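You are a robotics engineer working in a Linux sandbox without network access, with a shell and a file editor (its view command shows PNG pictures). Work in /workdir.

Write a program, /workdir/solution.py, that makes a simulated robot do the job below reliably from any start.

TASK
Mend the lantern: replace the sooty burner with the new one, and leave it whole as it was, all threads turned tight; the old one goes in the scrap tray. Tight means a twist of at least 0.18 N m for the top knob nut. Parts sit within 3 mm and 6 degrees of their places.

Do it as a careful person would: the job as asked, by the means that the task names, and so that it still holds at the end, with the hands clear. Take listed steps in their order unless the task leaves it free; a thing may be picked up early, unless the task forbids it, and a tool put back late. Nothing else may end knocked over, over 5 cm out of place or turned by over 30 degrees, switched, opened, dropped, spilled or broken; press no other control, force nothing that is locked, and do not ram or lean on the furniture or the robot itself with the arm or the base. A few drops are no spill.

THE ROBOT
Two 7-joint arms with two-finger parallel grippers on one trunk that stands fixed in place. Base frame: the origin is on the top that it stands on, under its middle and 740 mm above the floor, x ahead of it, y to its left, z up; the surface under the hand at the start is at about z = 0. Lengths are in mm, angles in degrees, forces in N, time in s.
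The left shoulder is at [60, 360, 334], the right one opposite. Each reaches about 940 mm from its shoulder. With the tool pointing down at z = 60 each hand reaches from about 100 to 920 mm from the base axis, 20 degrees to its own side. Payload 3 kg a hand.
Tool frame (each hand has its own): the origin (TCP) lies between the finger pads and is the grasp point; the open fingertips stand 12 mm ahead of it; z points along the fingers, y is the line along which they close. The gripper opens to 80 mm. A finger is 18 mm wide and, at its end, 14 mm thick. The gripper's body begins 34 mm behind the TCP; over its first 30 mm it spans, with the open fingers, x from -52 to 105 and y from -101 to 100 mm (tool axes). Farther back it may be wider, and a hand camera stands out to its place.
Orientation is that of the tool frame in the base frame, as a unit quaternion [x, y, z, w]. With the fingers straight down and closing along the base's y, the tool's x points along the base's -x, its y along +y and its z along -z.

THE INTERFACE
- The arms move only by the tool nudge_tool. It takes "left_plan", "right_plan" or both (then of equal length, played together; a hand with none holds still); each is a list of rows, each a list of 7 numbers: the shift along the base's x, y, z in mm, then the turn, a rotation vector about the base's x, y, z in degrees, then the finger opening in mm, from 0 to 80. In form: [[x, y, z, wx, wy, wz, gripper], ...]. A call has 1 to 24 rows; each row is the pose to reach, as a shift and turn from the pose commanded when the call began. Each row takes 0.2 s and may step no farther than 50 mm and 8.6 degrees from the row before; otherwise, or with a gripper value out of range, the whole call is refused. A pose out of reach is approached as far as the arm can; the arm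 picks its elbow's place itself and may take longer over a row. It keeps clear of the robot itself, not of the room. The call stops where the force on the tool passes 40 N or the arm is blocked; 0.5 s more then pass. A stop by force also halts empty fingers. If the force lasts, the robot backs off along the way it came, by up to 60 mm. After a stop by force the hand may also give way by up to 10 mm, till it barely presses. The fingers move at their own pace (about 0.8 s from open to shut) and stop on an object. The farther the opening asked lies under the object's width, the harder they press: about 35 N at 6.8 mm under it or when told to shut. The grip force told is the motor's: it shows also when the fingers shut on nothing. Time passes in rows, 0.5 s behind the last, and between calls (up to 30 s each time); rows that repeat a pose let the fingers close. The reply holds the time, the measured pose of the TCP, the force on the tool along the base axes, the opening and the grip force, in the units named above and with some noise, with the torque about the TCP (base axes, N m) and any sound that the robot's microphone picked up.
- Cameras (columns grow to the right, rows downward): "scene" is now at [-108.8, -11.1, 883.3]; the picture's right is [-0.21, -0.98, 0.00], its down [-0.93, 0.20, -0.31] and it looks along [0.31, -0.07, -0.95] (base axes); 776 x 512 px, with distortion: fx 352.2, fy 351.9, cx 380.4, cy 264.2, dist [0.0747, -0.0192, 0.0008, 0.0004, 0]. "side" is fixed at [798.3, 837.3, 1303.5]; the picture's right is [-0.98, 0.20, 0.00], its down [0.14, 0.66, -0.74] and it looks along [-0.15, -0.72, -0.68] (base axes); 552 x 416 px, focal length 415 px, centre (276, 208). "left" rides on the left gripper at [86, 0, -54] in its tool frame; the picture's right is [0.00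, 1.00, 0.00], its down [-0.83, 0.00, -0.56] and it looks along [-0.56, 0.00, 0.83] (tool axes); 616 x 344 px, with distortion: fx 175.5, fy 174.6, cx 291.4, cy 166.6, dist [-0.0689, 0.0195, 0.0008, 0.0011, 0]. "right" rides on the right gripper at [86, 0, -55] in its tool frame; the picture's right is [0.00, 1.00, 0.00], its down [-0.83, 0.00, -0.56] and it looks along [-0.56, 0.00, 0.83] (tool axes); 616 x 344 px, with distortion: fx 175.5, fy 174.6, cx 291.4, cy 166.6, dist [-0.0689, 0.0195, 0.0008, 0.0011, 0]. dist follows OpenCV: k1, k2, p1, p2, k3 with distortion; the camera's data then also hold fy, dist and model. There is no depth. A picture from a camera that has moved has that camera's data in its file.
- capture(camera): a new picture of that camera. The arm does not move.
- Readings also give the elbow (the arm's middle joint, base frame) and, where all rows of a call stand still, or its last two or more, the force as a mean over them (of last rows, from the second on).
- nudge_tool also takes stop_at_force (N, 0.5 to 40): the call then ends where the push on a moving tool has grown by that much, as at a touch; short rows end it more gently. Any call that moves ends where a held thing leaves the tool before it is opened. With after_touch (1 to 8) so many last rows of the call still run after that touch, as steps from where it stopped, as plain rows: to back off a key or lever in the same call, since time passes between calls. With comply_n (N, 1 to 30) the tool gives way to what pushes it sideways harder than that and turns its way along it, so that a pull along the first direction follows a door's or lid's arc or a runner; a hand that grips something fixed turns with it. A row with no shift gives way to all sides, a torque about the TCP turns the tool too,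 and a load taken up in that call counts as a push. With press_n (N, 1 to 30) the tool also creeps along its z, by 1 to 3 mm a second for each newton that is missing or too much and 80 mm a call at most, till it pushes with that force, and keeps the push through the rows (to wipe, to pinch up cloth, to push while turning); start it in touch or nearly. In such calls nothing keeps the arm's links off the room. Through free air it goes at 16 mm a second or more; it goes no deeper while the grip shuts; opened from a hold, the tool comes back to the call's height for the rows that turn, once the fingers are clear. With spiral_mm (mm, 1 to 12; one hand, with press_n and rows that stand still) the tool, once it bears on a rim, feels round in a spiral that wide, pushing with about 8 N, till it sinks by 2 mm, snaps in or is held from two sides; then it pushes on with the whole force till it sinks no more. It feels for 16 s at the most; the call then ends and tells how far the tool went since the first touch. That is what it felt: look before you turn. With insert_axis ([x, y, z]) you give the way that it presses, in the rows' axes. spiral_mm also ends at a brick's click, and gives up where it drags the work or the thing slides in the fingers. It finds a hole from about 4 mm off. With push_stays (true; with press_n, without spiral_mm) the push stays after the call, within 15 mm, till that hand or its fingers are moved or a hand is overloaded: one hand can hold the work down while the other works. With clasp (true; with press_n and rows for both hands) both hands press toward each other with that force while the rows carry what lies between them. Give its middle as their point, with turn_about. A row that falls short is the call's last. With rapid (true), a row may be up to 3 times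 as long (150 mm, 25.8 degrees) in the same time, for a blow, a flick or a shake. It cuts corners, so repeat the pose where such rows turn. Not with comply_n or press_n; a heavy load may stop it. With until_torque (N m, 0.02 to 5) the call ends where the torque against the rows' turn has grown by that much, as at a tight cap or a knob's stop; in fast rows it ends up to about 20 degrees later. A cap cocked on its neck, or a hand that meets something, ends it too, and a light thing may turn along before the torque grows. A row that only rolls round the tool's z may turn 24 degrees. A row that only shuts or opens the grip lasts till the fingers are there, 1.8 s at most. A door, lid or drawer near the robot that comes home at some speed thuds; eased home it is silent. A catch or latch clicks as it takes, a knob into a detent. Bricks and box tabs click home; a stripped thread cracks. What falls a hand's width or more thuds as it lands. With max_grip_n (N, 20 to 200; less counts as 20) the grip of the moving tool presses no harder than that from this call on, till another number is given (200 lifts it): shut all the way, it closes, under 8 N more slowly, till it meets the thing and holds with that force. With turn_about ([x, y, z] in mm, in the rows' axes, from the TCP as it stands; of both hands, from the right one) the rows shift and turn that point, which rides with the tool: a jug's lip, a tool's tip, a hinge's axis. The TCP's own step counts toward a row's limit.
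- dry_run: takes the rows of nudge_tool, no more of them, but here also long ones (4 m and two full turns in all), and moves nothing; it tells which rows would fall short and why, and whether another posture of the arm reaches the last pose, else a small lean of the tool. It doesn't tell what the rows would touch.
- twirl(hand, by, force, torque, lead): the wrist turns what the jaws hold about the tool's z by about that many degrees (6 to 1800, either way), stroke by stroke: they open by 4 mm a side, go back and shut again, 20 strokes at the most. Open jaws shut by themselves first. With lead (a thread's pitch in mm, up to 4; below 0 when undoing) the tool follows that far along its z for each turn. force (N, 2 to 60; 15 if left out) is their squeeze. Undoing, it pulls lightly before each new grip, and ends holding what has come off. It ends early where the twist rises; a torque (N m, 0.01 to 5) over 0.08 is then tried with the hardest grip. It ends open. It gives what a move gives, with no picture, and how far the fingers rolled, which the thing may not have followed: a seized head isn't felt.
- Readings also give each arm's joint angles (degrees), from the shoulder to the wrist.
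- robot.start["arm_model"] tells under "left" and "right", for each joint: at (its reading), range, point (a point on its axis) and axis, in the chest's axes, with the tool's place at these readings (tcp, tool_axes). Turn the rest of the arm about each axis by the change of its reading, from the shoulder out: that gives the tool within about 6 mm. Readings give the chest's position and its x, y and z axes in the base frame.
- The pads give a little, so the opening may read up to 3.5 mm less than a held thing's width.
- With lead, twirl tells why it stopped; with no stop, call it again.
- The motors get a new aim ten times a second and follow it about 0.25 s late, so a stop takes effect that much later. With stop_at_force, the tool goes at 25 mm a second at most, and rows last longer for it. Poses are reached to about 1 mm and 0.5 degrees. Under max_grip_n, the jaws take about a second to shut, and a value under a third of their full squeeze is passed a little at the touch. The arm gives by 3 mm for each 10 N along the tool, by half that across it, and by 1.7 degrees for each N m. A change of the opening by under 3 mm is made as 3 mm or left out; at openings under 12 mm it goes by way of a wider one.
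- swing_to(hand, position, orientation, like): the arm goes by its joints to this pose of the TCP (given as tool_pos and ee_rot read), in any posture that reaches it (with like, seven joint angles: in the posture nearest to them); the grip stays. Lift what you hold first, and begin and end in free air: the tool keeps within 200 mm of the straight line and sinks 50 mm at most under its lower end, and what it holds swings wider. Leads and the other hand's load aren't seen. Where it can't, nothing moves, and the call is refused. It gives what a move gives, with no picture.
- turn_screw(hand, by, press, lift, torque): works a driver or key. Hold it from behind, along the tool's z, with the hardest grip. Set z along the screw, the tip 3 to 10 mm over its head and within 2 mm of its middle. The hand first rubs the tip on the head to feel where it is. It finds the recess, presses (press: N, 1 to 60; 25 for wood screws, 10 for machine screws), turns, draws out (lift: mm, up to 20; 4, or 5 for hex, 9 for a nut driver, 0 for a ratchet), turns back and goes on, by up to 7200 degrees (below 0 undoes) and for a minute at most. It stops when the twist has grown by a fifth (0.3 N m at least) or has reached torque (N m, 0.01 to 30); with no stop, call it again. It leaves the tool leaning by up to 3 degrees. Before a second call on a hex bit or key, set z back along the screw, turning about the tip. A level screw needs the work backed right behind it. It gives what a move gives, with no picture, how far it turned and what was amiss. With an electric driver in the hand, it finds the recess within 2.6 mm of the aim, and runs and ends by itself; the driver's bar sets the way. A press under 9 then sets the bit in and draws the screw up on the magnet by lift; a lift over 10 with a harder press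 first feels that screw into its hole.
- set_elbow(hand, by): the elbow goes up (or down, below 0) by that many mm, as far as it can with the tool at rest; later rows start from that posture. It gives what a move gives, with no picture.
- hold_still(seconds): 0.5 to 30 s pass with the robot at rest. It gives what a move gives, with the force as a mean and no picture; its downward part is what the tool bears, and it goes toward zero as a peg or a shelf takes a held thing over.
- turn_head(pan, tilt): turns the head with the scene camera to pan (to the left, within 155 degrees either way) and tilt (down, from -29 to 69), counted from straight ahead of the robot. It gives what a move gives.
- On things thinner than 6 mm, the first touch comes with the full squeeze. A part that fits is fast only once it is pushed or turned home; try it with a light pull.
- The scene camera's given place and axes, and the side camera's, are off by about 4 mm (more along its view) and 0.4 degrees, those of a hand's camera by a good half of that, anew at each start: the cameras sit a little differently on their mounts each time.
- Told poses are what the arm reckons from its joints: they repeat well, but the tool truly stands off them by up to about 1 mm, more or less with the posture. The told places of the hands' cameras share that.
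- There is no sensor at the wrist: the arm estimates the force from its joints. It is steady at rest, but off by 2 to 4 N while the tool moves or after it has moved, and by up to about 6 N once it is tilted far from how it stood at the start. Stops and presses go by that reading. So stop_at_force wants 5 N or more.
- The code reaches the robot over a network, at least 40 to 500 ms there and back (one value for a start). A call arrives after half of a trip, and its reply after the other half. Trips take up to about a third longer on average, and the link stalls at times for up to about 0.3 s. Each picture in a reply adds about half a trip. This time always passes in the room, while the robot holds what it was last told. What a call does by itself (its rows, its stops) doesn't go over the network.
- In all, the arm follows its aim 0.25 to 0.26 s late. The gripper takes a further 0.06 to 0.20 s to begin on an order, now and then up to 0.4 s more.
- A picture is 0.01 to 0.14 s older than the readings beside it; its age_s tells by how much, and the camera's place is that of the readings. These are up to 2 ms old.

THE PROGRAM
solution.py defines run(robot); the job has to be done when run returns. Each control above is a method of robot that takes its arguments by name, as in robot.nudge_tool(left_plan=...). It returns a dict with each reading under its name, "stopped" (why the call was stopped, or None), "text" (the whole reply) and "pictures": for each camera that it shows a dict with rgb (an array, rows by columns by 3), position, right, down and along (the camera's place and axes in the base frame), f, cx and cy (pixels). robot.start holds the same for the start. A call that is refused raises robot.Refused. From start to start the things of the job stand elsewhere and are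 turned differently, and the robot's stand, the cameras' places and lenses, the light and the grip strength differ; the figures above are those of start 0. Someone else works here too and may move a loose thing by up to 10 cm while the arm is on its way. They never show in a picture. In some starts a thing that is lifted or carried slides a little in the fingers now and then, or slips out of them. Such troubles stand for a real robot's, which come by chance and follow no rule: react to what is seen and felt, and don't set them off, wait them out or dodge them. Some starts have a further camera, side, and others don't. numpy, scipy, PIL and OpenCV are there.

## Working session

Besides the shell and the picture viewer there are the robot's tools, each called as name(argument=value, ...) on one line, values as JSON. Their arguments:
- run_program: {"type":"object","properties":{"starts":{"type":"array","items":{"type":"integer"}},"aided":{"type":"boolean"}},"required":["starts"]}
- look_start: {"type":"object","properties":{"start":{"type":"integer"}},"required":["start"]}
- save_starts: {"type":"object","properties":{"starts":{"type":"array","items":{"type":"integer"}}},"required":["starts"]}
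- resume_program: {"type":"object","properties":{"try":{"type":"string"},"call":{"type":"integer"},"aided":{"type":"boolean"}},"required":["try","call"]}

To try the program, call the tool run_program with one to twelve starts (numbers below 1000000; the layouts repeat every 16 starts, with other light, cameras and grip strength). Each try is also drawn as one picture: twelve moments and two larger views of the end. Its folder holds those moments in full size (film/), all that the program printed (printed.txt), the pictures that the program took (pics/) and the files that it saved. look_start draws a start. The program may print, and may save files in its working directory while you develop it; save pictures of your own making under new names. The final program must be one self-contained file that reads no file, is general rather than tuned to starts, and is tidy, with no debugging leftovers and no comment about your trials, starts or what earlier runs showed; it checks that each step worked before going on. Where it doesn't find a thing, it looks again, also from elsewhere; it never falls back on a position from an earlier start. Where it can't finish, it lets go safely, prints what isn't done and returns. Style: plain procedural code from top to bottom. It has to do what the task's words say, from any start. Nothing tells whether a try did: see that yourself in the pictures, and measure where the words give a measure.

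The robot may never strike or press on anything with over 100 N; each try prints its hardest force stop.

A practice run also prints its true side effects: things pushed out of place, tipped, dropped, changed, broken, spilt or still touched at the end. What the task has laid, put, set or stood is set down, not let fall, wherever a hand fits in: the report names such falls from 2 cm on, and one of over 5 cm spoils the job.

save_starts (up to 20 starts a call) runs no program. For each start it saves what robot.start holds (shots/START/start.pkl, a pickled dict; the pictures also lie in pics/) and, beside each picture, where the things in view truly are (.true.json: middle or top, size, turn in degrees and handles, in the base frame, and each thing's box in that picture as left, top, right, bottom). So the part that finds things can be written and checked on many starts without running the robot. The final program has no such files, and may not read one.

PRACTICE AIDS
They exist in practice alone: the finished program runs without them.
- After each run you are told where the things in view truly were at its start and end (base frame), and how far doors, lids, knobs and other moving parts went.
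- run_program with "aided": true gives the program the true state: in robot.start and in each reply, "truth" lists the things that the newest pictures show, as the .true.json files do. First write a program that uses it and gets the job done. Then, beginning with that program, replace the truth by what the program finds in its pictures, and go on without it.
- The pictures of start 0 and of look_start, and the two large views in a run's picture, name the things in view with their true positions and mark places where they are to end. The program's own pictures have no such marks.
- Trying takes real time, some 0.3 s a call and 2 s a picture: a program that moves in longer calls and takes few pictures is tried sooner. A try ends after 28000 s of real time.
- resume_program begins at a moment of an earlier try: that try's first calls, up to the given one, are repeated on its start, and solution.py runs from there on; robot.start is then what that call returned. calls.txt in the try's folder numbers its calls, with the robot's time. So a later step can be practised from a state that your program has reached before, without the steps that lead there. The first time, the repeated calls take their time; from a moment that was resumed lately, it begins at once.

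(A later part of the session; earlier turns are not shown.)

```bash
cd /workdir; sed -n 298,418p src/p9_job.py
```

```text
        world['blocks'] = blocks


def pick_anyhow(world, name, goals):
    """Pick a part from the table with the hand and tilt that suit both it and the goals (x, y, costs)."""
    part, (x, y, foot), options = PARTS[name], world['where'][name], []
    gap, grip, widths = open_gap(part), part['grip'], (part['width'] - 5, part['width'] + 3)
    if 'burner' in name:  # it may stand aslant, so it is taken lower down
        gap, grip, widths = 58, 18, (16, 40)
    costs, low = turning_costs(world, name, None), without(world, ['stand'])
    for back, tilt in ((2, 44), (4, 53), (2, 25), (0, 8), (0, -18)):
        source = visits(x, y, [(back, foot + grip + 60, tilt), (back, foot + grip, tilt)])
        steps = [(back, grip + 60, tilt), (back, grip, tilt)]
        for hand in (world['hand'], OTHER[world['hand']]):
            room = min(room_for(low, hand, source, costs, gap), 2 * AMPLE)
            onward = room > SCANT and room_for(world, hand, *spot_visits(*goals, steps, HEADINGS[::3]), gap) > 0
            options.append((room + 10 * onward - len(options) / 4 - world['doubt'][hand] / 2, hand, source, steps))
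        if max(option[0] for option in options) > 10 + AMPLE:
            break
    _, hand, source, world['steps'] = max(options, key=lambda option: option[0])
    use(world, hand)
    world['gap'][hand] = gap
    visit_by_stand(world, source, costs)
    if not still_there(world, name):
        raise Missed(name)
    x, y, foot = world['where'][name]
    glide(world, [over(world, (x, y), world['steps'][0][0], foot + grip + dz) for dz in (60, 24)], 30)
    if feel_down(world, foot + grip, foot + grip + 4) < foot + grip + 8:
        if widths[0] < set_gap(world, part['width'] - 8, max_grip_n=part['squeeze']) < widths[1]:
            return lift(world, name)
    set_gap(world, gap)
    glide(world, [here(world, z=foot + grip + 60)], 25)
    fail(world, name)


def fallen_grips(world, name):
    """The ways to grip a part that has fallen over.

    Each has its place, the cost of each heading, the fingers' opening, and the TCP's height and tilt for taking the
    part and for setting it down.  Held by its sides, the part can be tilted toward upright; held any other way, it
    can only be moved to where there is more room.  The ends of a hollow part are gripped at its wall.
    """
    part, middle, (turn, lean), grips = PARTS[name], world['where'][name][:2], world['stance'][name], []
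    grip = part['height'] * (0.4 if 'burner' in name else 0.1 if name == 'shield' else 0.62)
    place = middle + (grip - part['height'] / 2) * pose_axes([0, 0, 0, turn, lean])[:2, 2]
    low, diagonal = max(17, part['radius'] * (lean < 135)), np.hypot(2 * part['radius'], part['height'])
    for way, tilt, then in ((0, -22, 58), (0, -8, 58), (0, 8, 58), (0, 35, 58),
                            (180, 55, -24), (180, 42, -24), (180, 28, -24), (180, 0, -24)):
        off, then = np.abs(wrapped(HEADINGS - turn - way)) * (lean < 170), np.clip(then, tilt - lean, tilt + lean)
        left = lean - abs(then - tilt)
        down = max(22, resting_height(name, left) + grip * np.cos(np.radians(left)))
        grips.append((place, np.where(off < 13, off / 3, np.inf), 2 * part['radius'] + 20,
                      (max(low, 20 * (tilt > 45)), tilt), (down, then)))
    for way in (0, 90, 180, 270) if lean < 135 else ():
        off, wall = np.abs(wrapped(HEADINGS - turn - way)), (part['radius'] - 4) * (name in COVERS and way % 180 > 0)
        place = middle - wall * pose_axes([0, 0, 0, turn + way, 90])[:2, 2]
        for tilt in (-25, -10, 10, 30, 50):
            step = max(low, 20 * (tilt > 45)), tilt
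            grips.append((place, np.where(off < (13 if name in COVERS else 46), off / 3, np.inf), diagonal + 10,
                          step, step))
    return grips


def pick_fallen(world, name):
    """Pick up a part that lies on its side or stands on its head."""
    part, low, options = PARTS[name], without(world, ['stand']), []
    if part['radius'] > 36:
        raise Trouble('the %s lies upside down' % name)
    for place, costs, gap, (z, tilt), (down, then) in fallen_grips(world, name):
        source, gap, fit = visits(*place, [(0, z + 70, tilt), (0, z, tilt)]), min(80, gap), costs < np.inf
        errand = source[fit], (costs + turning_costs(world, name, None))[fit]
        for hand in SIDE:
            room = min(room_for(low, hand, *errand, gap), AMPLE) - world['dice'].uniform(0, world['doubt'][hand])
            steps = [(0, down + 55, then), (0, down, then)]
            options.append((room + abs(then - tilt) / 6 - errand[1].min(), hand, errand, gap, steps))
    _, hand, errand, gap, world['steps'] = max(options, key=lambda option: option[0])
    use(world, hand)
    world['gap'][hand] = gap
    x, y, z = visit_by_stand(world, *errand)[-1, :3]
    world['loose'].add(name)
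    world['lain at'].setdefault(name, []).append((x, y))
    glide(world, [here(world, x=x, y=y, z=z + dz) for dz in (70, part['radius'] + 18)], 30)
    shut = min(2 * part['radius'], part['height'], part['width']) - 8
    if feel_down(world, z, z + 4) < z + 7 and shut + 3 < set_gap(world, shut, max_grip_n=part['squeeze']) < gap - 4:
        return lift(world, name)
    set_gap(world, gap)
    glide(world, [here(world, z=z + 70)], 25)
    fail(world, name)


def relay(world, name):
    """Move a part on the table to a place from which a hand can take it to the lantern."""
    for _ in range(3):
        x, y, costs, balls = side_spots(world, name)
        if len(x) == 0:
            raise Blocked('there is no room on the table for the %s' % name)
        pick_anyhow(world, name, (x, y, costs))
        goals = spot_visits(x, y, costs, world['steps'], HEADINGS[::3])
        if room_for(world, world['hand'], *goals, open_gap(PARTS[name])) > 0:
            park(world, name, (x, y, costs))
            place = world['where'][name]
            world['kept free'][name] = balls[(np.hypot(x - place[0], y - place[1]) + costs / 10).argmin()]
            del world['left at'][name]
            return
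        free_x, free_y, _ = free_spots(world, name)
        park(world, name, (free_x, free_y, np.hypot(free_x - x[0], free_y - y[0]) / 30))
    raise Blocked('the %s could not be brought within reach' % name)


def make_room(world, name):
    """Each third time that the hands have failed to get at a part, move one of its neighbours away."""
    place, doubt = world['where'][name][:2], sum(world['doubt'].values())
    apart = {other: np.linalg.norm(world['where'][other][:2] - place) - PARTS[other]['radius'] - PARTS[other]['height']
             for other in WHOLE if other not in [name, *world['stack']] and not fallen(world, other)}
    other = min(apart, key=lambda key: apart[key] + world['dice'].uniform(0, doubt), default=None)
    if doubt and doubt % (3 * DOUBT) == 0 and other and apart[other] < 130:
        x, y, costs = free_spots(world, other)
        spots = x, y, costs + np.maximum(260 - np.hypot(x - place[0], y - place[1]), 0) / 8
        pick_anyhow(world, other, spots)
        park(world, other, spots)
        world['doubt'] = dict.fromkeys(SIDE, 0)
```

```bash
cd /workdir; cat src/p0_head.py src/p2_plan.py src/p4_know.py; awk 'length>120' solution.py | wc -l; grep -n -i -E "truth|debug|trial|start [0-9]|open\(" solution.py; python3 -m pyflakes solution.py 2>&1 | head
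```

```text
"""Mend the lantern: take it apart, change the burner, put it together and tighten the nut.

Lengths are in mm, angles in degrees.  A pose is (x, y, z, heading, tilt): the fingers point
toward the heading, raised from straight down by the tilt, with the hand camera on top.
"""
from contextlib import suppress
from functools import partial

import cv2
import numpy as np
from scipy.sparse.csgraph import dijkstra
from scipy.spatial.transform import Rotation


class Trouble(Exception):
    """The job cannot go on."""


class Missed(Exception):
    """A step did not work, or a thing was not where it had been: the step has to be planned anew."""


class Dropped(Missed):
    """A part has left the fingers."""


class Blocked(Missed):
    """The working arm has no clear way."""


# The parts on the lantern's rod, from the top down.  seat: height of the foot on the lantern;
# grip: height of the TCP over the foot; back: how far the TCP stays short of the axis, so that the
# rod clears the hand camera; aside: how far short of the rod the camera sees it past the held part;
# width: what the fingers close on; squeeze: their force in N.
PART_KEYS = ('seat', 'height', 'radius', 'grip', 'back', 'aside', 'tilt', 'width', 'squeeze')
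PARTS = {name: dict(zip(PART_KEYS, values)) for name, values in {
    'nut': (190, 21, 15, 18, 0, 0, 0, 28.2, 60),
    'shade': (160, 30, 62, 32.5, 0, 96, 30, 39.1, 30),
    'chimney': (149, 23, 25, 20, 0, 50, 30, 49, 25),
    'shield': (145, 17, 33, 20.5, 0, 57, 30, 22, 30),
    'globe': (75, 70, 29, 63, 0, 82, 50, 57.4, 20),
    'mantle': (99, 36, 14, 27, 0, 55, 50, 26, 20),
    'sooty burner': (75, 24, 17, 28.5, 3, 46, 61, 20.1, 30),
    'burner': (75, 24, 17, 28.5, 3, 82, 61, 20.1, 30)}.items()}
COVERS = ['shade', 'chimney', 'shield', 'globe', 'mantle']
WHOLE = ['burner'] + COVERS[::-1] + ['nut']
ROD_TOP, LEDGE = 198, 188  # the rod's tip, and the foot of its thread
PITCH, THREAD_LENGTH, THREAD_TURN = 1, 6, 2160
TANK_RADIUS, TRAY_FLOOR, STAND_TOP = 56, 4, 9
NUT_GRIP = PARTS['nut']['seat'] + PARTS['nut']['grip']
TIGHT = 0.18
GIVE = 0.3  # how far the arm gives along the tool, in mm for each newton

# ---------------------------------------------------------------- planning

AMPLE, SCANT = 6, -5  # room beyond the safety margins
DOUBT = 12  # how much less room a hand is trusted to have, each time that it has found no way
LOW_HEIGHT, TRAVEL_HEIGHT, SWING_HEIGHT = 125, 245, 330
HEADINGS = np.arange(-180, 180, 5.)


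def at_height(poses, z):
    poses = np.array(poses, float)
    poses[..., 2] = z
    return poses


def visits(x, y, steps, headings=HEADINGS):
    """A chain of poses for each place and heading (n, k, 5); a step is (distance back, z, tilt)."""
    back, z, tilt = np.array(steps, float).T
    x, y, headings = (np.reshape(values, (-1, 1)) for values in (x, y, headings))
    x, y = x - back * np.cos(np.radians(headings)), y - back * np.sin(np.radians(headings))
    return np.stack(np.broadcast_arrays(x, y, z, headings, tilt), -1)


def promising(world, hand, chains, costs, gap):
    """The chains, with their costs, that leave room for the hand and the wrist at their lowest pose."""
    poses = chains[:, chains[0, :, 2].argmin()] if len(chains) else np.zeros((0, 5))
    axes, finger = tool_axes(poses), FINGER + [0, gap / 2, 0, 0]
    balls = np.vstack([BALLS[BALL_LINK == 8], finger, finger * [1, -1, 1, 1], [[0, 0, -132, 55], [0, 0, -200, 55]]])
    centres = poses[:, None, :3] + balls[:, :3] @ axes.transpose(0, 2, 1)
    blocks = np.vstack(list(world['blocks'].values()))
    handled = np.hypot(poses[:, :1] - blocks[:, 0], poses[:, 1:2] - blocks[:, 1]) < 12
    apart = np.where(handled[:, None], 99, block_distances(centres, blocks)).min(2)
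    body = np.vstack([MAST + [0, 0, 0, 13], COLUMNS])
    room = (np.minimum(apart, (distances(centres, body[:, :3]) - body[:, 3]).min(2)) - balls[:, 3] - 5).min(1)
    reach = np.linalg.norm(centres[:, -1] - [60, 360 * SIDE[hand], 334], axis=1)
    keep = (room > SCANT) & (reach > 170) & (reach < 790)
    return chains[keep], (costs + np.maximum(2 * AMPLE - room, 0) / 2 + np.maximum(300 - reach, 0) / 40)[keep]


def straight_ways(world, hand, chains, costs, gap, load):
    """Ways up, across and through a chain that keep the arm's posture: (score, slack, path), best first."""
    start, q, found = world['pose'][hand], world['joints'][hand][None], []
    chains = chains.copy()
    turns = wrapped(chains[:, 0, 3] - start[3])
    chains[..., 3] += (start[3] + turns - chains[:, 0, 3])[:, None]
    costs = costs + np.abs(turns) / 40
    for level, extra in ((max(TRAVEL_HEIGHT, 215 + (load[1] if load else 0)), 0), (380, 2)):
        up = at_height(start, max(level, start[2]))
        risen = q
        for pose in between(start, up):
            risen = track(hand, risen, pose[None], 3)[0]
        if extra and slack(world, hand, risen, gap, load)[0] < 0:
            break
        for batch in np.split(np.argsort(costs)[:1400], [12, 90, 300, 700]):
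            if len(batch) == 0 or (found and found[0][0] >= 1.5 * AMPLE - costs[batch[0]] - extra):
                break
            above = at_height(chains[batch, :1], np.maximum(level, chains[batch, :1, 2]))
            paths = np.concatenate([np.broadcast_to(up, above.shape), above, chains[batch]], 1)
            least = follow(world, hand, np.tile(risen, (len(batch), 1)), paths, gap, load)[1]
            found += [(min(room, 2 * AMPLE) - cost - extra, room, path)
                      for room, cost, path in zip(least, costs[batch], paths) if room > SCANT]
            found.sort(key=lambda way: -way[0])
    return found


def swing_slack(world, hand, q, gap, load):
    """The slack of postures that a swing passes, where the TCP has to stay high."""
    heights = link_frames(hand, np.vstack([world['joints'][hand], q]))[1][:, 8, 2]
    return np.minimum(slack(world, hand, q, gap, load), (heights[1:] - min(270, heights[0] - 25)) / 2)


def shun(world, hand, q):
    """The price of postures near those at which the robot has refused to go on."""
    return 10 * (distances(q, np.reshape(world['refused'][hand], (-1, 7))) < 30).sum(1)


def joint_way(world, hand, goals, prices, gap, load):
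    """The postures on the cheapest clear way in joint space to one of the goals; none if there is no way."""
    dice, ends = world['dice'], np.vstack([world['joints'][hand], goals, REST[hand]])
    vias = ends[0] + (ends[dice.integers(len(ends), size=900)] - ends[0]) * dice.uniform(size=(900, 1))
    vias += dice.normal(0, [32, 28, 32, 28, 20, 20, 20], vias.shape)
    nodes = np.vstack([ends, vias[swing_slack(world, hand, vias, gap, load) > 4 * AMPLE][:120]])
    weights, checked = distances(nodes, nodes) / 70 + 1, set()
    for _ in range(500):
        totals, before = dijkstra(weights, indices=0, return_predecessors=True)
        way = [1 + np.argmin(totals[1:1 + len(goals)] + prices)]
        while way[0] > 0:
            way.insert(0, before[way[0]])
        if way[0] < 0:
            break
        if checked >= set(zip(way, way[1:])):
            return nodes[way[1:]]
        for i, j in set(zip(way, way[1:])) - checked:
            q = np.linspace(nodes[i], nodes[j], 2 + int(np.abs(nodes[j] - nodes[i]).max() / 6))[1:]
            rooms = swing_slack(world, hand, q, gap, load)
            enough = min(2 * AMPLE, rooms[-1], slack(world, hand, nodes[i][None], gap, load)[0])
            if rooms.min() < min(0, enough - 2):
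                weights[i, j] = np.inf
            elif len(checked) < 200:
                weights[i, j] += max(enough - rooms.min(), 0) + shun(world, hand, q[len(q) // 2:]).max()
            checked.add((i, j))
    return []


def high_postures(world, hand, chains, costs, gap, load, tries=120):
    """Postures above the chains from which they can be played: postures, slack and chain numbers, best first."""
    numbers = np.argsort(costs + world['dice'].uniform(0, 2, len(costs)))[:tries]
    bottom = chains[0, :, 2].argmin()
    q = postures(hand, chains[numbers, bottom])
    numbers = np.repeat(numbers, len(SWIVELS))
    least = np.minimum(slack(world, hand, q, gap, load), track(hand, q, chains[numbers, bottom], 1)[1])
    keep = np.argsort(costs[numbers] - np.minimum(least, 3 * AMPLE))[:150]
    back = chains[numbers[keep], bottom::-1]
    back = np.concatenate([back, at_height(back[:, -1:], np.maximum(back[:, -1:, 2], SWING_HEIGHT))], 1)
    q, room = follow(world, hand, q[keep], back, gap, load)
    least, numbers = np.minimum(least[keep], room).clip(max=3 * AMPLE) - shun(world, hand, q), numbers[keep]
    best = np.argsort(costs[numbers] - least)[:40]
    best = best[least[best] > SCANT]
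    return q[best], least[best], numbers[best]
# ---------------------------------------------------------------- where things are

# The feet of the arms, and these with the mast's, as blocks.
ARM_FEET = np.array([[20, 360, 0, 55, 35, 62, 140], [20, -360, 0, 55, 35, 62, 140]])
FEET = np.vstack([[0, 0, 0, 35, 0, 55, 100], ARM_FEET])


def pieces_of(world, name):
    """A thing as a list of names and heights.  The lantern's top part may have caught above its seat."""
    stack = world['stack'] if name == 'lantern' else []
    return [(name, 0)] + [(part, PARTS[part]['seat'] + world['raised'] * (part == stack[-1])) for part in stack]


def record(world, name, x, y, foot, turn=0, lean=0):
    """Note where a thing is, and the room that it takes.  A leaning part counts as upright about its middle."""
    world['where'][name], world['stance'][name] = np.array([x, y, foot], float), (turn, lean)
    if name == 'lantern':
        blocks = [[x, y, 0, 0, 0, TANK_RADIUS, 62], [x, y, 0, 0, 0, 36, 81], [x, y, 0, 0, 0, 8, ROD_TOP]]
        for part, seat in pieces_of(world, name)[1:]:
            record(world, part, x, y, seat)
    elif name == 'leaflet':
        k, across = np.arange(8), np.radians(turn + 90)
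        near, far = 19 * k - 88, np.maximum(56, 97 - 19 * k)
        blocks = np.column_stack(np.broadcast_arrays(
            x + (near + far) / 2 * np.cos(across), y + (near + far) / 2 * np.sin(across), turn,
            210, (far - near) / 2, 6, 33.5 * (k + 1)))
    elif name == 'tray':
        blocks = [[x, y, turn, 68, 53, 2, 30]]
    elif name == 'stand':
        blocks = [[x, y, turn, 50, 50, 0, 13], [x, y, 0, 0, 0, 3, 21]]
    else:
        radius, half, slant = PARTS[name]['radius'], PARTS[name]['height'] / 2, abs(np.sin(np.radians(lean)))
        blocks = [[x, y, 0, 0, 0, np.hypot(radius, half * slant), foot + half + max(half, radius * slant)]]
    world['blocks'][name] = np.array(blocks, float)


def forget(world, name):
    """Note that a part has left its place."""
    world['blocks'].pop(name, None)
    world['stance'][name] = 0, 0
    if name in world['stack']:
        world['stack'].remove(name)
        world['raised'] = 0


def put_on(world, name, raised=0):
    world['stack'].append(name)
    world['raised'] = raised
    record(world, 'lantern', *world['where']['lantern'])


def fallen(world, name):
    return world['stance'].get(name, (0, 0))[1] > 45


def scrapped(world):
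    """Whether the old burner is known to lie in the tray."""
    if 'sooty burner' in [*world['stack'], *world['loose']] or 'sooty burner' not in world['blocks']:
        return False
    return block_distances(world['where']['sooty burner'] - [0, 0, 99], world['blocks']['tray'])[0] < 0


def left_end(world):
    """How far to the left the table reaches at least."""
    return max(442, world['where'].get('tray', [0, 0])[1] + 215)


def note_room(world):
    """Keep the arms off what stands on the far side of the table, and off the wall at its left end."""
    world['blocks']['room'] = np.array([[750, -750, 0, 300, 500, 0, 115], [1000, 0, 0, 300, 900, 0, 200],
                                        [672, left_end(world) + 500, 0, 500, 500, 0, 2000.]])


0
python3.13: No module named pyflakes
```

run_program(starts=[700,701,702,703,704,705,706,707,708,709,710,714])

```text
start 700: the program ran to its end; ended at 811 s after 465 calls; force stops 0; side effects: none; picture: runs/045_start700/film.png
truly, at the start (base frame, mm): hire lantern tank middle [139.0, -105.0, 99.0], turned -160.0 degrees; burner middle [261.0, -476.0, 21.0], turned -50.0 degrees; gauze mantle middle [140.0, -105.0, 117.0], turned -160.0 degrees; lantern globe middle [140.0, -105.0, 110.0], turned -160.0 degrees; lantern shade middle [140.0, -105.0, 175.0], turned -160.0 degrees; top knob nut middle [140.0, -105.0, 200.0], turned -160.0 degrees; sooty burner middle [140.0, -105.0, 87.0], turned -160.0 degrees; scrap tray top [233.0, 216.0, 4.0], turned -87.0 degrees; lantern leaflet middle [418.0, -105.0, 133.0], turned -97.0 degrees; spare part stand middle [218.0, -449.0, 11.0], turned -97.0 degrees
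truly, at the end (base frame, mm): hire lantern tank middle [138.0, -107.0, 99.0], turned -169.0 degrees; burner middle [138.0, -106.0, 87.0], turned 0.0 degrees; lantern globe middle [139.0, -107.0, 110.0], turned -166.0 degrees; lantern shade middle [139.0, -106.0, 175.0], turned -169.0 degrees; top knob nut middle [139.0, -107.0, 200.0], turned -74.0 degrees; sooty burner middle [241.0, 220.0, 16.0], turned 179.0 degrees; scrap tray top [233.0, 216.0, 4.0], turned -87.0 degrees; lantern leaflet middle [418.0, -105.0, 133.0], turned -97.0 degrees
The lantern is mended.

start 701: the program ran to its end; ended at 786 s after 443 calls; force stops 0; side effects: none; picture: runs/045_start701/film.png
truly, at the start (base frame, mm): hire lantern tank middle [129.0, 128.0, 99.0], turned -147.0 degrees; burner middle [164.0, -265.0, 21.0], turned 90.0 degrees; gauze mantle middle [129.0, 128.0, 117.0], turned -147.0 degrees; lantern globe middle [129.0, 128.0, 110.0], turned -147.0 degrees; lantern shade middle [129.0, 128.0, 175.0], turned -147.0 degrees; top knob nut middle [129.0, 128.0, 200.0], turned -147.0 degrees; sooty burner middle [129.0, 128.0, 87.0], turned -147.0 degrees; scrap tray top [263.0, 412.0, 4.0], turned -72.0 degrees; lantern leaflet middle [444.0, 84.0, 133.0], turned -81.0 degrees; scrap tray middle [263.0, 412.0, 15.0], turned -72.0 degrees
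truly, at the end (base frame, mm): hire lantern tank middle [129.0, 128.0, 99.0], turned -130.0 degrees; heat shield middle [129.0, 129.0, 153.0], turned 105.0 degrees; slotted chimney middle [129.0, 129.0, 160.0], turned 58.0 degrees; lantern shade middle [129.0, 129.0, 175.0], turned 76.0 degrees; top knob nut middle [130.0, 129.0, 200.0], turned -28.0 degrees; sooty burner middle [270.0, 415.0, 16.0], turned -79.0 degrees; scrap tray top [263.0, 412.0, 4.0], turned -72.0 degrees; lantern leaflet middle [444.0, 84.0, 133.0], turned -81.0 degrees; scrap tray middle [263.0, 412.0, 15.0], turned -72.0 degrees
The lantern is mended.

start 702: the program ran to its end; ended at 969 s after 477 calls; force stops 0; side effects: none; picture: runs/045_start702/film.png
truly, at the start (base frame, mm): hire lantern tank middle [108.0, -140.0, 99.0], turned -83.0 degrees; burner middle [229.0, -538.0, 12.0], turned -37.0 degrees; lantern globe middle [108.0, -140.0, 110.0], turned -83.0 degrees; lantern shade middle [108.0, -140.0, 175.0], turned -83.0 degrees; top knob nut middle [108.0, -140.0, 200.0], turned -83.0 degrees; sooty burner middle [108.0, -140.0, 87.0], turned -83.0 degrees; scrap tray top [161.0, 189.0, 4.0], turned -71.0 degrees; lantern leaflet middle [390.0, -90.0, 133.0], turned -99.0 degrees; teal t-shirt middle [571.0, -566.0, 37.0], its own corners (two of the hem, then the upper outer ends) [[492.0, -570.0, 6.0], [564.0, -562.0, 6.0], [620.0, -664.0, 6.0], [516.0, -489.0, 6.0]], the middle of its top edge [655.0, -588.0, 10.0], 21% lying open
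truly, at the end (base frame, mm): hire lantern tank middle [108.0, -142.0, 99.0], turned -86.0 degrees; lantern shade middle [108.0, -141.0, 175.0], turned -87.0 degrees; top knob nut middle [108.0, -141.0, 200.0], turned -30.0 degrees; sooty burner middle [165.0, 191.0, 16.0], turned -133.0 degrees; scrap tray top [161.0, 189.0, 4.0], turned -71.0 degrees; lantern leaflet middle [390.0, -90.0, 133.0], turned -99.0 degrees; spare part stand middle [189.0, -435.0, 11.0], turned -89.0 degrees
The lantern is mended.

start 703: the program ran to its end; ended at 919 s after 545 calls; force stops 0; side effects: none; picture: runs/045_start703/film.png
truly, at the start (base frame, mm): hire lantern tank middle [27.0, -142.0, 99.0], turned -93.0 degrees; burner middle [146.0, -481.0, 19.0], turned 69.0 degrees; gauze mantle middle [27.0, -141.0, 117.0], turned -93.0 degrees; lantern globe middle [27.0, -141.0, 110.0], turned -93.0 degrees; heat shield middle [27.0, -141.0, 153.0], turned -93.0 degrees; lantern shade middle [27.0, -141.0, 175.0], turned -93.0 degrees; top knob nut middle [27.0, -141.0, 200.0], turned -93.0 degrees; sooty burner middle [27.0, -141.0, 87.0], turned -93.0 degrees; scrap tray top [225.0, 196.0, 4.0], turned -70.0 degrees; lantern leaflet middle [372.0, -171.0, 133.0], turned -80.0 degrees; teal t-shirt middle [571.0, -566.0, 37.0], its own corners (two of the hem, then the upper outer ends) [[492.0, -570.0, 6.0], [564.0, -562.0, 6.0], [620.0, -664.0, 6.0], [516.0, -489.0, 6.0]], the middle of its top edge [655.0, -588.0, 10.0], 21% lying open; washing basket middle [568.0, -575.0, 40.0], turned -90.0 degrees; spare part stand middle [192.0, -521.0, 11.0], turned -111.0 degrees
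truly, at the end (base frame, mm): hire lantern tank middle [28.0, -141.0, 99.0], turned -92.0 degrees; gauze mantle middle [28.0, -140.0, 117.0], turned -92.0 degrees; lantern globe middle [27.0, -139.0, 110.0], turned -93.0 degrees; heat shield middle [28.0, -140.0, 153.0], turned 138.0 degrees; lantern shade middle [28.0, -140.0, 175.0], turned -89.0 degrees; top knob nut middle [28.0, -140.0, 200.0], turned 50.0 degrees; sooty burner middle [232.0, 196.0, 16.0], turned -108.0 degrees; scrap tray top [225.0, 196.0, 4.0], turned -70.0 degrees; lantern leaflet middle [370.0, -171.0, 133.0], turned -80.0 degrees
The lantern is mended.

start 704: the program ran to its end; ended at 977 s after 613 calls; force stops 0; side effects: none; picture: runs/045_start704/film.png
truly, at the start (base frame, mm): hire lantern tank middle [92.0, -191.0, 99.0], turned -157.0 degrees; lantern shade middle [93.0, -190.0, 175.0], turned -157.0 degrees; top knob nut middle [93.0, -190.0, 200.0], turned -157.0 degrees; scrap tray top [184.0, 220.0, 4.0], turned -54.0 degrees; teal t-shirt middle [571.0, -566.0, 37.0], its own corners (two of the hem, then the upper outer ends) [[492.0, -570.0, 6.0], [564.0, -562.0, 6.0], [620.0, -664.0, 6.0], [516.0, -489.0, 6.0]], the middle of its top edge [655.0, -588.0, 10.0], 21% lying open; lantern leaflet middle [328.0, -175.0, 133.0], turned -98.0 degrees; washing basket middle [568.0, -575.0, 40.0], turned -90.0 degrees; spare part stand middle [171.0, -493.0, 11.0], turned -103.0 degrees
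truly, at the end (base frame, mm): hire lantern tank middle [94.0, -195.0, 99.0], turned -158.0 degrees; lantern shade middle [94.0, -194.0, 175.0], turned -157.0 degrees; top knob nut middle [95.0, -195.0, 200.0], turned -62.0 degrees; sooty burner middle [198.0, 209.0, 16.0], turned 95.0 degrees; scrap tray top [184.0, 220.0, 4.0], turned -54.0 degrees; lantern leaflet middle [328.0, -175.0, 133.0], turned -98.0 degrees; spare part stand middle [171.0, -490.0, 11.0], turned -103.0 degrees
The lantern is mended.

start 705: the program ran to its end; ended at 746 s after 418 calls; force stops 0; side effects: none; picture: runs/045_start705/film.png
truly, at the start (base frame, mm): hire lantern tank middle [164.0, -171.0, 99.0], turned -125.0 degrees; burner middle [195.0, -345.0, 21.0], turned -171.0 degrees; gauze mantle middle [165.0, -170.0, 117.0], turned -125.0 degrees; lantern globe middle [165.0, -170.0, 110.0], turned -125.0 degrees; heat shield middle [165.0, -170.0, 153.0], turned -125.0 degrees; lantern shade middle [165.0, -170.0, 175.0], turned -125.0 degrees; top knob nut middle [165.0, -170.0, 200.0], turned -125.0 degrees; sooty burner middle [165.0, -170.0, 87.0], turned -125.0 degrees; scrap tray top [229.0, 334.0, 4.0], turned -98.0 degrees; lantern leaflet middle [440.0, 58.0, 133.0], turned -82.0 degrees; spare part stand middle [230.0, -383.0, 11.0], turned -115.0 degrees
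truly, at the end (base frame, mm): hire lantern tank middle [163.0, -172.0, 99.0], turned -126.0 degrees; gauze mantle middle [164.0, -171.0, 117.0], turned -126.0 degrees; lantern globe middle [162.0, -172.0, 110.0], turned -122.0 degrees; heat shield middle [163.0, -172.0, 153.0], turned -106.0 degrees; lantern shade middle [164.0, -172.0, 175.0], turned -130.0 degrees; top knob nut middle [163.0, -171.0, 200.0], turned -17.0 degrees; sooty burner middle [236.0, 334.0, 16.0], turned -157.0 degrees; scrap tray top [229.0, 334.0, 4.0], turned -98.0 degrees; spare part stand middle [230.0, -383.0, 11.0], turned -115.0 degrees; lantern leaflet middle [440.0, 58.0, 133.0], turned -82.0 degrees
The lantern is mended.

start 706: the program ran to its end; ended at 906 s after 526 calls; force stops 0; side effects: none; picture: runs/045_start706/film.png
truly, at the start (base frame, mm): hire lantern tank middle [127.0, -193.0, 99.0], turned -62.0 degrees; burner middle [193.0, -412.0, 18.0], turned -150.0 degrees; lantern shade middle [126.0, -192.0, 175.0], turned -62.0 degrees; top knob nut middle [126.0, -192.0, 200.0], turned -62.0 degrees; scrap tray top [250.0, 214.0, 4.0], turned -114.0 degrees; lantern leaflet middle [425.0, -141.0, 133.0], turned -87.0 degrees; teal t-shirt middle [621.0, -516.0, 37.0], its own corners (two of the hem, then the upper outer ends) [[542.0, -520.0, 6.0], [614.0, -512.0, 6.0], [670.0, -614.0, 6.0], [566.0, -439.0, 6.0]], the middle of its top edge [705.0, -538.0, 10.0], 21% lying open; washing basket middle [618.0, -525.0, 40.0], turned -90.0 degrees
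truly, at the end (base frame, mm): hire lantern tank middle [126.0, -196.0, 99.0], turned -69.0 degrees; lantern shade middle [125.0, -195.0, 175.0], turned -73.0 degrees; top knob nut middle [126.0, -195.0, 200.0], turned 42.0 degrees; scrap tray top [250.0, 214.0, 4.0], turned -114.0 degrees; lantern leaflet middle [425.0, -141.0, 133.0], turned -87.0 degrees; spare part stand middle [208.0, -480.0, 11.0], turned -110.0 degrees
The lantern is mended.

start 707: the program ran to its end; ended at 878 s after 449 calls; force stops 0; side effects: none; picture: runs/045_start707/film.png
truly, at the start (base frame, mm): hire lantern tank middle [105.0, -157.0, 99.0], turned -67.0 degrees; burner middle [219.0, -375.0, 21.0], turned 61.0 degrees; lantern globe middle [105.0, -156.0, 110.0], turned -67.0 degrees; lantern shade middle [105.0, -156.0, 175.0], turned -67.0 degrees; top knob nut middle [105.0, -156.0, 200.0], turned -67.0 degrees; scrap tray top [244.0, 222.0, 4.0], turned -79.0 degrees; lantern leaflet middle [459.0, -136.0, 133.0], turned -86.0 degrees
truly, at the end (base frame, mm): hire lantern tank middle [104.0, -158.0, 99.0], turned -70.0 degrees; lantern shade middle [104.0, -158.0, 175.0], turned -70.0 degrees; top knob nut middle [104.0, -158.0, 200.0], turned 31.0 degrees; sooty burner middle [258.0, 206.0, 16.0], turned -105.0 degrees; scrap tray top [244.0, 222.0, 4.0], turned -79.0 degrees; lantern leaflet middle [459.0, -136.0, 133.0], turned -86.0 degrees; spare part stand middle [212.0, -427.0, 11.0], turned -73.0 degrees
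The lantern is mended.

start 708: the program ran to its end; ended at 895 s after 472 calls; force stops 0; side effects: none; picture: runs/045_start708/film.png
truly, at the start (base frame, mm): hire lantern tank middle [83.0, -134.0, 99.0], turned -77.0 degrees; burner middle [247.0, -391.0, 21.0], turned 113.0 degrees; lantern shade middle [83.0, -133.0, 175.0], turned -77.0 degrees; top knob nut middle [83.0, -133.0, 200.0], turned -77.0 degrees; sooty burner middle [83.0, -133.0, 87.0], turned -77.0 degrees; scrap tray top [230.0, 352.0, 4.0], turned -126.0 degrees; lantern leaflet middle [345.0, -25.0, 133.0], turned -86.0 degrees; teal t-shirt middle [621.0, -416.0, 37.0], its own corners (two of the hem, then the upper outer ends) [[542.0, -420.0, 6.0], [614.0, -412.0, 6.0], [670.0, -514.0, 6.0], [566.0, -339.0, 6.0]], the middle of its top edge [705.0, -438.0, 10.0], 21% lying open; washing basket middle [618.0, -425.0, 40.0], turned -90.0 degrees
truly, at the end (base frame, mm): hire lantern tank middle [83.0, -135.0, 99.0], turned -78.0 degrees; burner middle [82.0, -134.0, 87.0], turned -42.0 degrees; lantern shade middle [83.0, -134.0, 175.0], turned -79.0 degrees; top knob nut middle [83.0, -134.0, 200.0], turned 40.0 degrees; sooty burner middle [239.0, 352.0, 16.0], turned -51.0 degrees; scrap tray top [230.0, 352.0, 4.0], turned -126.0 degrees; lantern leaflet middle [345.0, -25.0, 133.0], turned -86.0 degrees; spare part stand middle [239.0, -350.0, 11.0], turned -76.0 degrees
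The lantern is mended.

start 709: the program ran to its end; ended at 926 s after 470 calls; force stops 0; side effects: none; picture: runs/045_start709/film.png
truly, at the start (base frame, mm): hire lantern tank middle [81.0, -149.0, 99.0], turned -59.0 degrees; burner middle [245.0, -383.0, 21.0], turned -30.0 degrees; lantern globe middle [80.0, -148.0, 110.0], turned -59.0 degrees; lantern shade middle [80.0, -148.0, 175.0], turned -59.0 degrees; top knob nut middle [80.0, -148.0, 200.0], turned -59.0 degrees; sooty burner middle [80.0, -148.0, 87.0], turned -59.0 degrees; scrap tray top [209.0, 228.0, 4.0], turned -110.0 degrees; lantern leaflet middle [370.0, -116.0, 133.0], turned -77.0 degrees; spare part stand middle [240.0, -420.0, 11.0], turned -86.0 degrees
truly, at the end (base frame, mm): hire lantern tank middle [81.0, -151.0, 99.0], turned -58.0 degrees; lantern shade middle [80.0, -150.0, 175.0], turned -59.0 degrees; top knob nut middle [80.0, -150.0, 200.0], turned -33.0 degrees; sooty burner middle [225.0, 224.0, 16.0], turned -59.0 degrees; scrap tray top [209.0, 228.0, 4.0], turned -110.0 degrees; lantern leaflet middle [370.0, -116.0, 133.0], turned -77.0 degrees
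The lantern is mended.

start 710: the program ran to its end; ended at 1175 s after 632 calls; force stops 0; side effects: none; picture: runs/045_start710/film.png
truly, at the start (base frame, mm): hire lantern tank middle [82.0, -199.0, 99.0], turned -91.0 degrees; burner middle [248.0, -355.0, 21.0], turned 147.0 degrees; gauze mantle middle [82.0, -198.0, 117.0], turned -91.0 degrees; lantern globe middle [82.0, -198.0, 110.0], turned -91.0 degrees; lantern shade middle [82.0, -198.0, 175.0], turned -91.0 degrees; top knob nut middle [82.0, -198.0, 200.0], turned -91.0 degrees; sooty burner middle [82.0, -198.0, 87.0], turned -91.0 degrees; scrap tray top [257.0, 272.0, 4.0], turned -104.0 degrees; lantern leaflet middle [409.0, -74.0, 133.0], turned -99.0 degrees; teal t-shirt middle [621.0, -466.0, 37.0], its own corners (two of the hem, then the upper outer ends) [[542.0, -470.0, 6.0], [614.0, -462.0, 6.0], [670.0, -564.0, 6.0], [566.0, -389.0, 6.0]], the middle of its top edge [705.0, -488.0, 10.0], 21% lying open; washing basket middle [618.0, -475.0, 40.0], turned -90.0 degrees
truly, at the end (base frame, mm): hire lantern tank middle [82.0, -199.0, 99.0], turned -97.0 degrees; burner middle [81.0, -199.0, 87.0], turned -140.0 degrees; gauze mantle middle [82.0, -199.0, 117.0], turned -88.0 degrees; lantern globe middle [82.0, -199.0, 110.0], turned -63.0 degrees; lantern shade middle [82.0, -199.0, 175.0], turned 169.0 degrees; top knob nut middle [82.0, -199.0, 200.0], turned -106.0 degrees; sooty burner middle [263.0, 271.0, 16.0], turned -131.0 degrees; scrap tray top [257.0, 272.0, 4.0], turned -104.0 degrees; spare part stand middle [213.0, -399.0, 11.0], turned -85.0 degrees; lantern leaflet middle [409.0, -74.0, 133.0], turned -99.0 degrees
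The lantern is mended.

start 714: the program ran to its end; ended at 1370 s after 680 calls; force stops 0; side effects: none; picture: runs/045_start714/film.png
truly, at the start (base frame, mm): hire lantern tank middle [87.0, -199.0, 99.0], turned -74.0 degrees; burner middle [195.0, -335.0, 21.0], turned -146.0 degrees; gauze mantle middle [87.0, -198.0, 117.0], turned -74.0 degrees; lantern globe middle [87.0, -198.0, 110.0], turned -74.0 degrees; heat shield middle [87.0, -198.0, 153.0], turned -74.0 degrees; lantern shade middle [87.0, -198.0, 175.0], turned -74.0 degrees; top knob nut middle [87.0, -198.0, 200.0], turned -74.0 degrees; sooty burner middle [87.0, -198.0, 87.0], turned -74.0 degrees; scrap tray top [225.0, 337.0, 4.0], turned -105.0 degrees; lantern leaflet middle [376.0, 14.0, 133.0], turned -91.0 degrees; teal t-shirt middle [621.0, -416.0, 37.0], its own corners (two of the hem, then the upper outer ends) [[542.0, -420.0, 6.0], [614.0, -412.0, 6.0], [670.0, -514.0, 6.0], [566.0, -339.0, 6.0]], the middle of its top edge [705.0, -438.0, 10.0], 21% lying open; spare part stand middle [231.0, -336.0, 11.0], turned -102.0 degrees; washing basket middle [618.0, -425.0, 40.0], turned -90.0 degrees
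truly, at the end (base frame, mm): hire lantern tank middle [87.0, -204.0, 99.0], turned -82.0 degrees; burner middle [86.0, -203.0, 87.0], turned -97.0 degrees; gauze mantle middle [86.0, -203.0, 117.0], turned -81.0 degrees; lantern globe middle [86.0, -203.0, 110.0], turned -103.0 degrees; heat shield middle [86.0, -203.0, 153.0], turned -76.0 degrees; lantern shade middle [87.0, -202.0, 175.0], turned 163.0 degrees; top knob nut middle [86.0, -203.0, 200.0], turned 13.0 degrees; sooty burner middle [233.0, 337.0, 16.0], turned -88.0 degrees; scrap tray top [225.0, 337.0, 4.0], turned -105.0 degrees; spare part stand middle [231.0, -336.0, 11.0], turned -102.0 degrees; lantern leaflet middle [376.0, 14.0, 133.0], turned -91.0 degrees
The lantern is mended.
```

```bash
cd /workdir; cp solution.py solution_045.py; rm -rf src_v12; cp -r src src_v12; for s in 700 701 702 703 704 705 706 707 708 709 710 714; do echo -n "$s:$(ls runs/045_start$s/pics/*.png | wc -l) "; done; echo; cat dev/sheet.py
```

```text
700:41 701:38 702:38 703:40 704:38 705:38 706:39 707:39 708:42 709:40 710:45 714:38 
import sys,glob,os,cv2,numpy as np
run=sys.argv[1]
for s in sys.argv[2:]:
    F=[f for f in sorted(glob.glob('runs/%s_start%s/pics/*.png'%(run,s))) if not os.path.basename(f).startswith('000')]
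    T=[]
    for f in F:
        im=cv2.imread(f)
        if 'scene' not in f: im=im[10:300,130:460]
        im=cv2.resize(im,(198,174),interpolation=cv2.INTER_AREA)
        cv2.putText(im,os.path.basename(f)[:5],(2,14),0,0.5,(0,255,255),1); T.append(im)
    while len(T)%8: T.append(0*T[0])
    cv2.imwrite('sheets/%s_%s.png'%(run,s),np.vstack([np.hstack(T[i:i+8]) for i in range(0,len(T),8)]))
```

View /workdir/runs/045_start706/film.png

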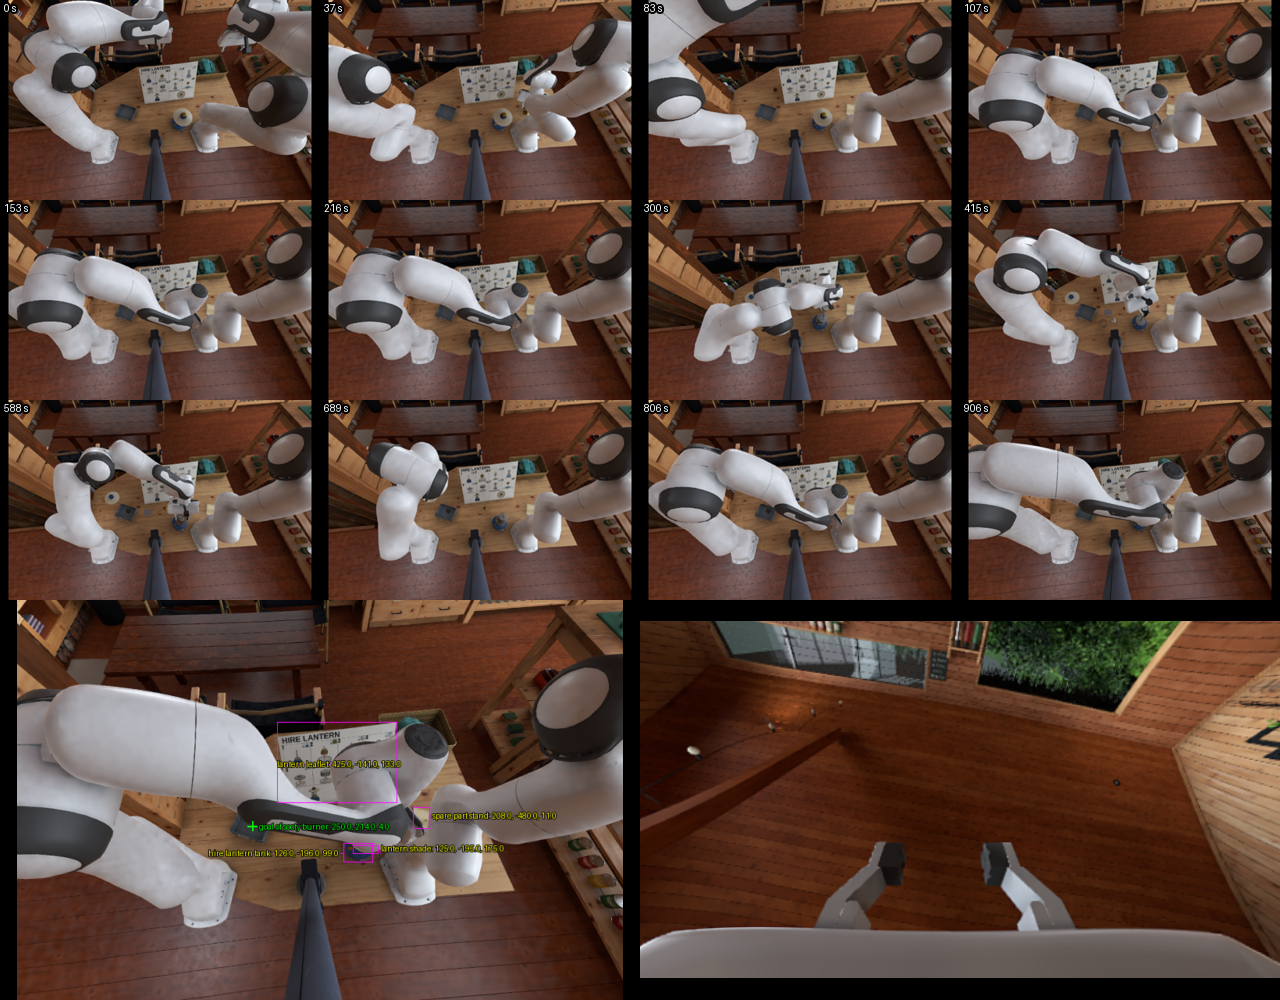

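```bash
cd /workdir; python3 dev/sheet.py 045 700 701 702 703 704 705 706 707 708 709 710 714; for s in 700 701 702 703 704 705 706 707 708 709 710 714; do echo -n "$s: "; ls runs/045_start$s/pics/*.png | xargs -n1 basename | grep -v ^000 | sed 's/.*_//; s/\(.\).*/\1/' | tr -d '\n'; echo; done
```

```text
700: srrrlllllllllrrrrrrrrrrrrrrrrrrrrrlll
701: srllrrrrrrrrrrrrlllllllllllllllrrr
702: srrrllllrrrrrrrrrrrrrrrrrrrrrrrlll
703: srrrllllllllllllllllllllllllllllllll
704: srrrllllllllllllrrrrrrrrrlllllllll
705: srrrllllllllllllllllllllllllllllll
706: srrrlllllllllllllllllllllllllllllll
707: srrrlllllllllllllllllllllllllllllll
708: srrrllllllllllllllllllllllllllllllllll
709: srrrllllllllllllrrrrrrrrrrrlllllllll
710: srrrlllllllllllllllllllllllllllllllllllll
714: srrrlllllllllllllllrrlllllllllllll
```

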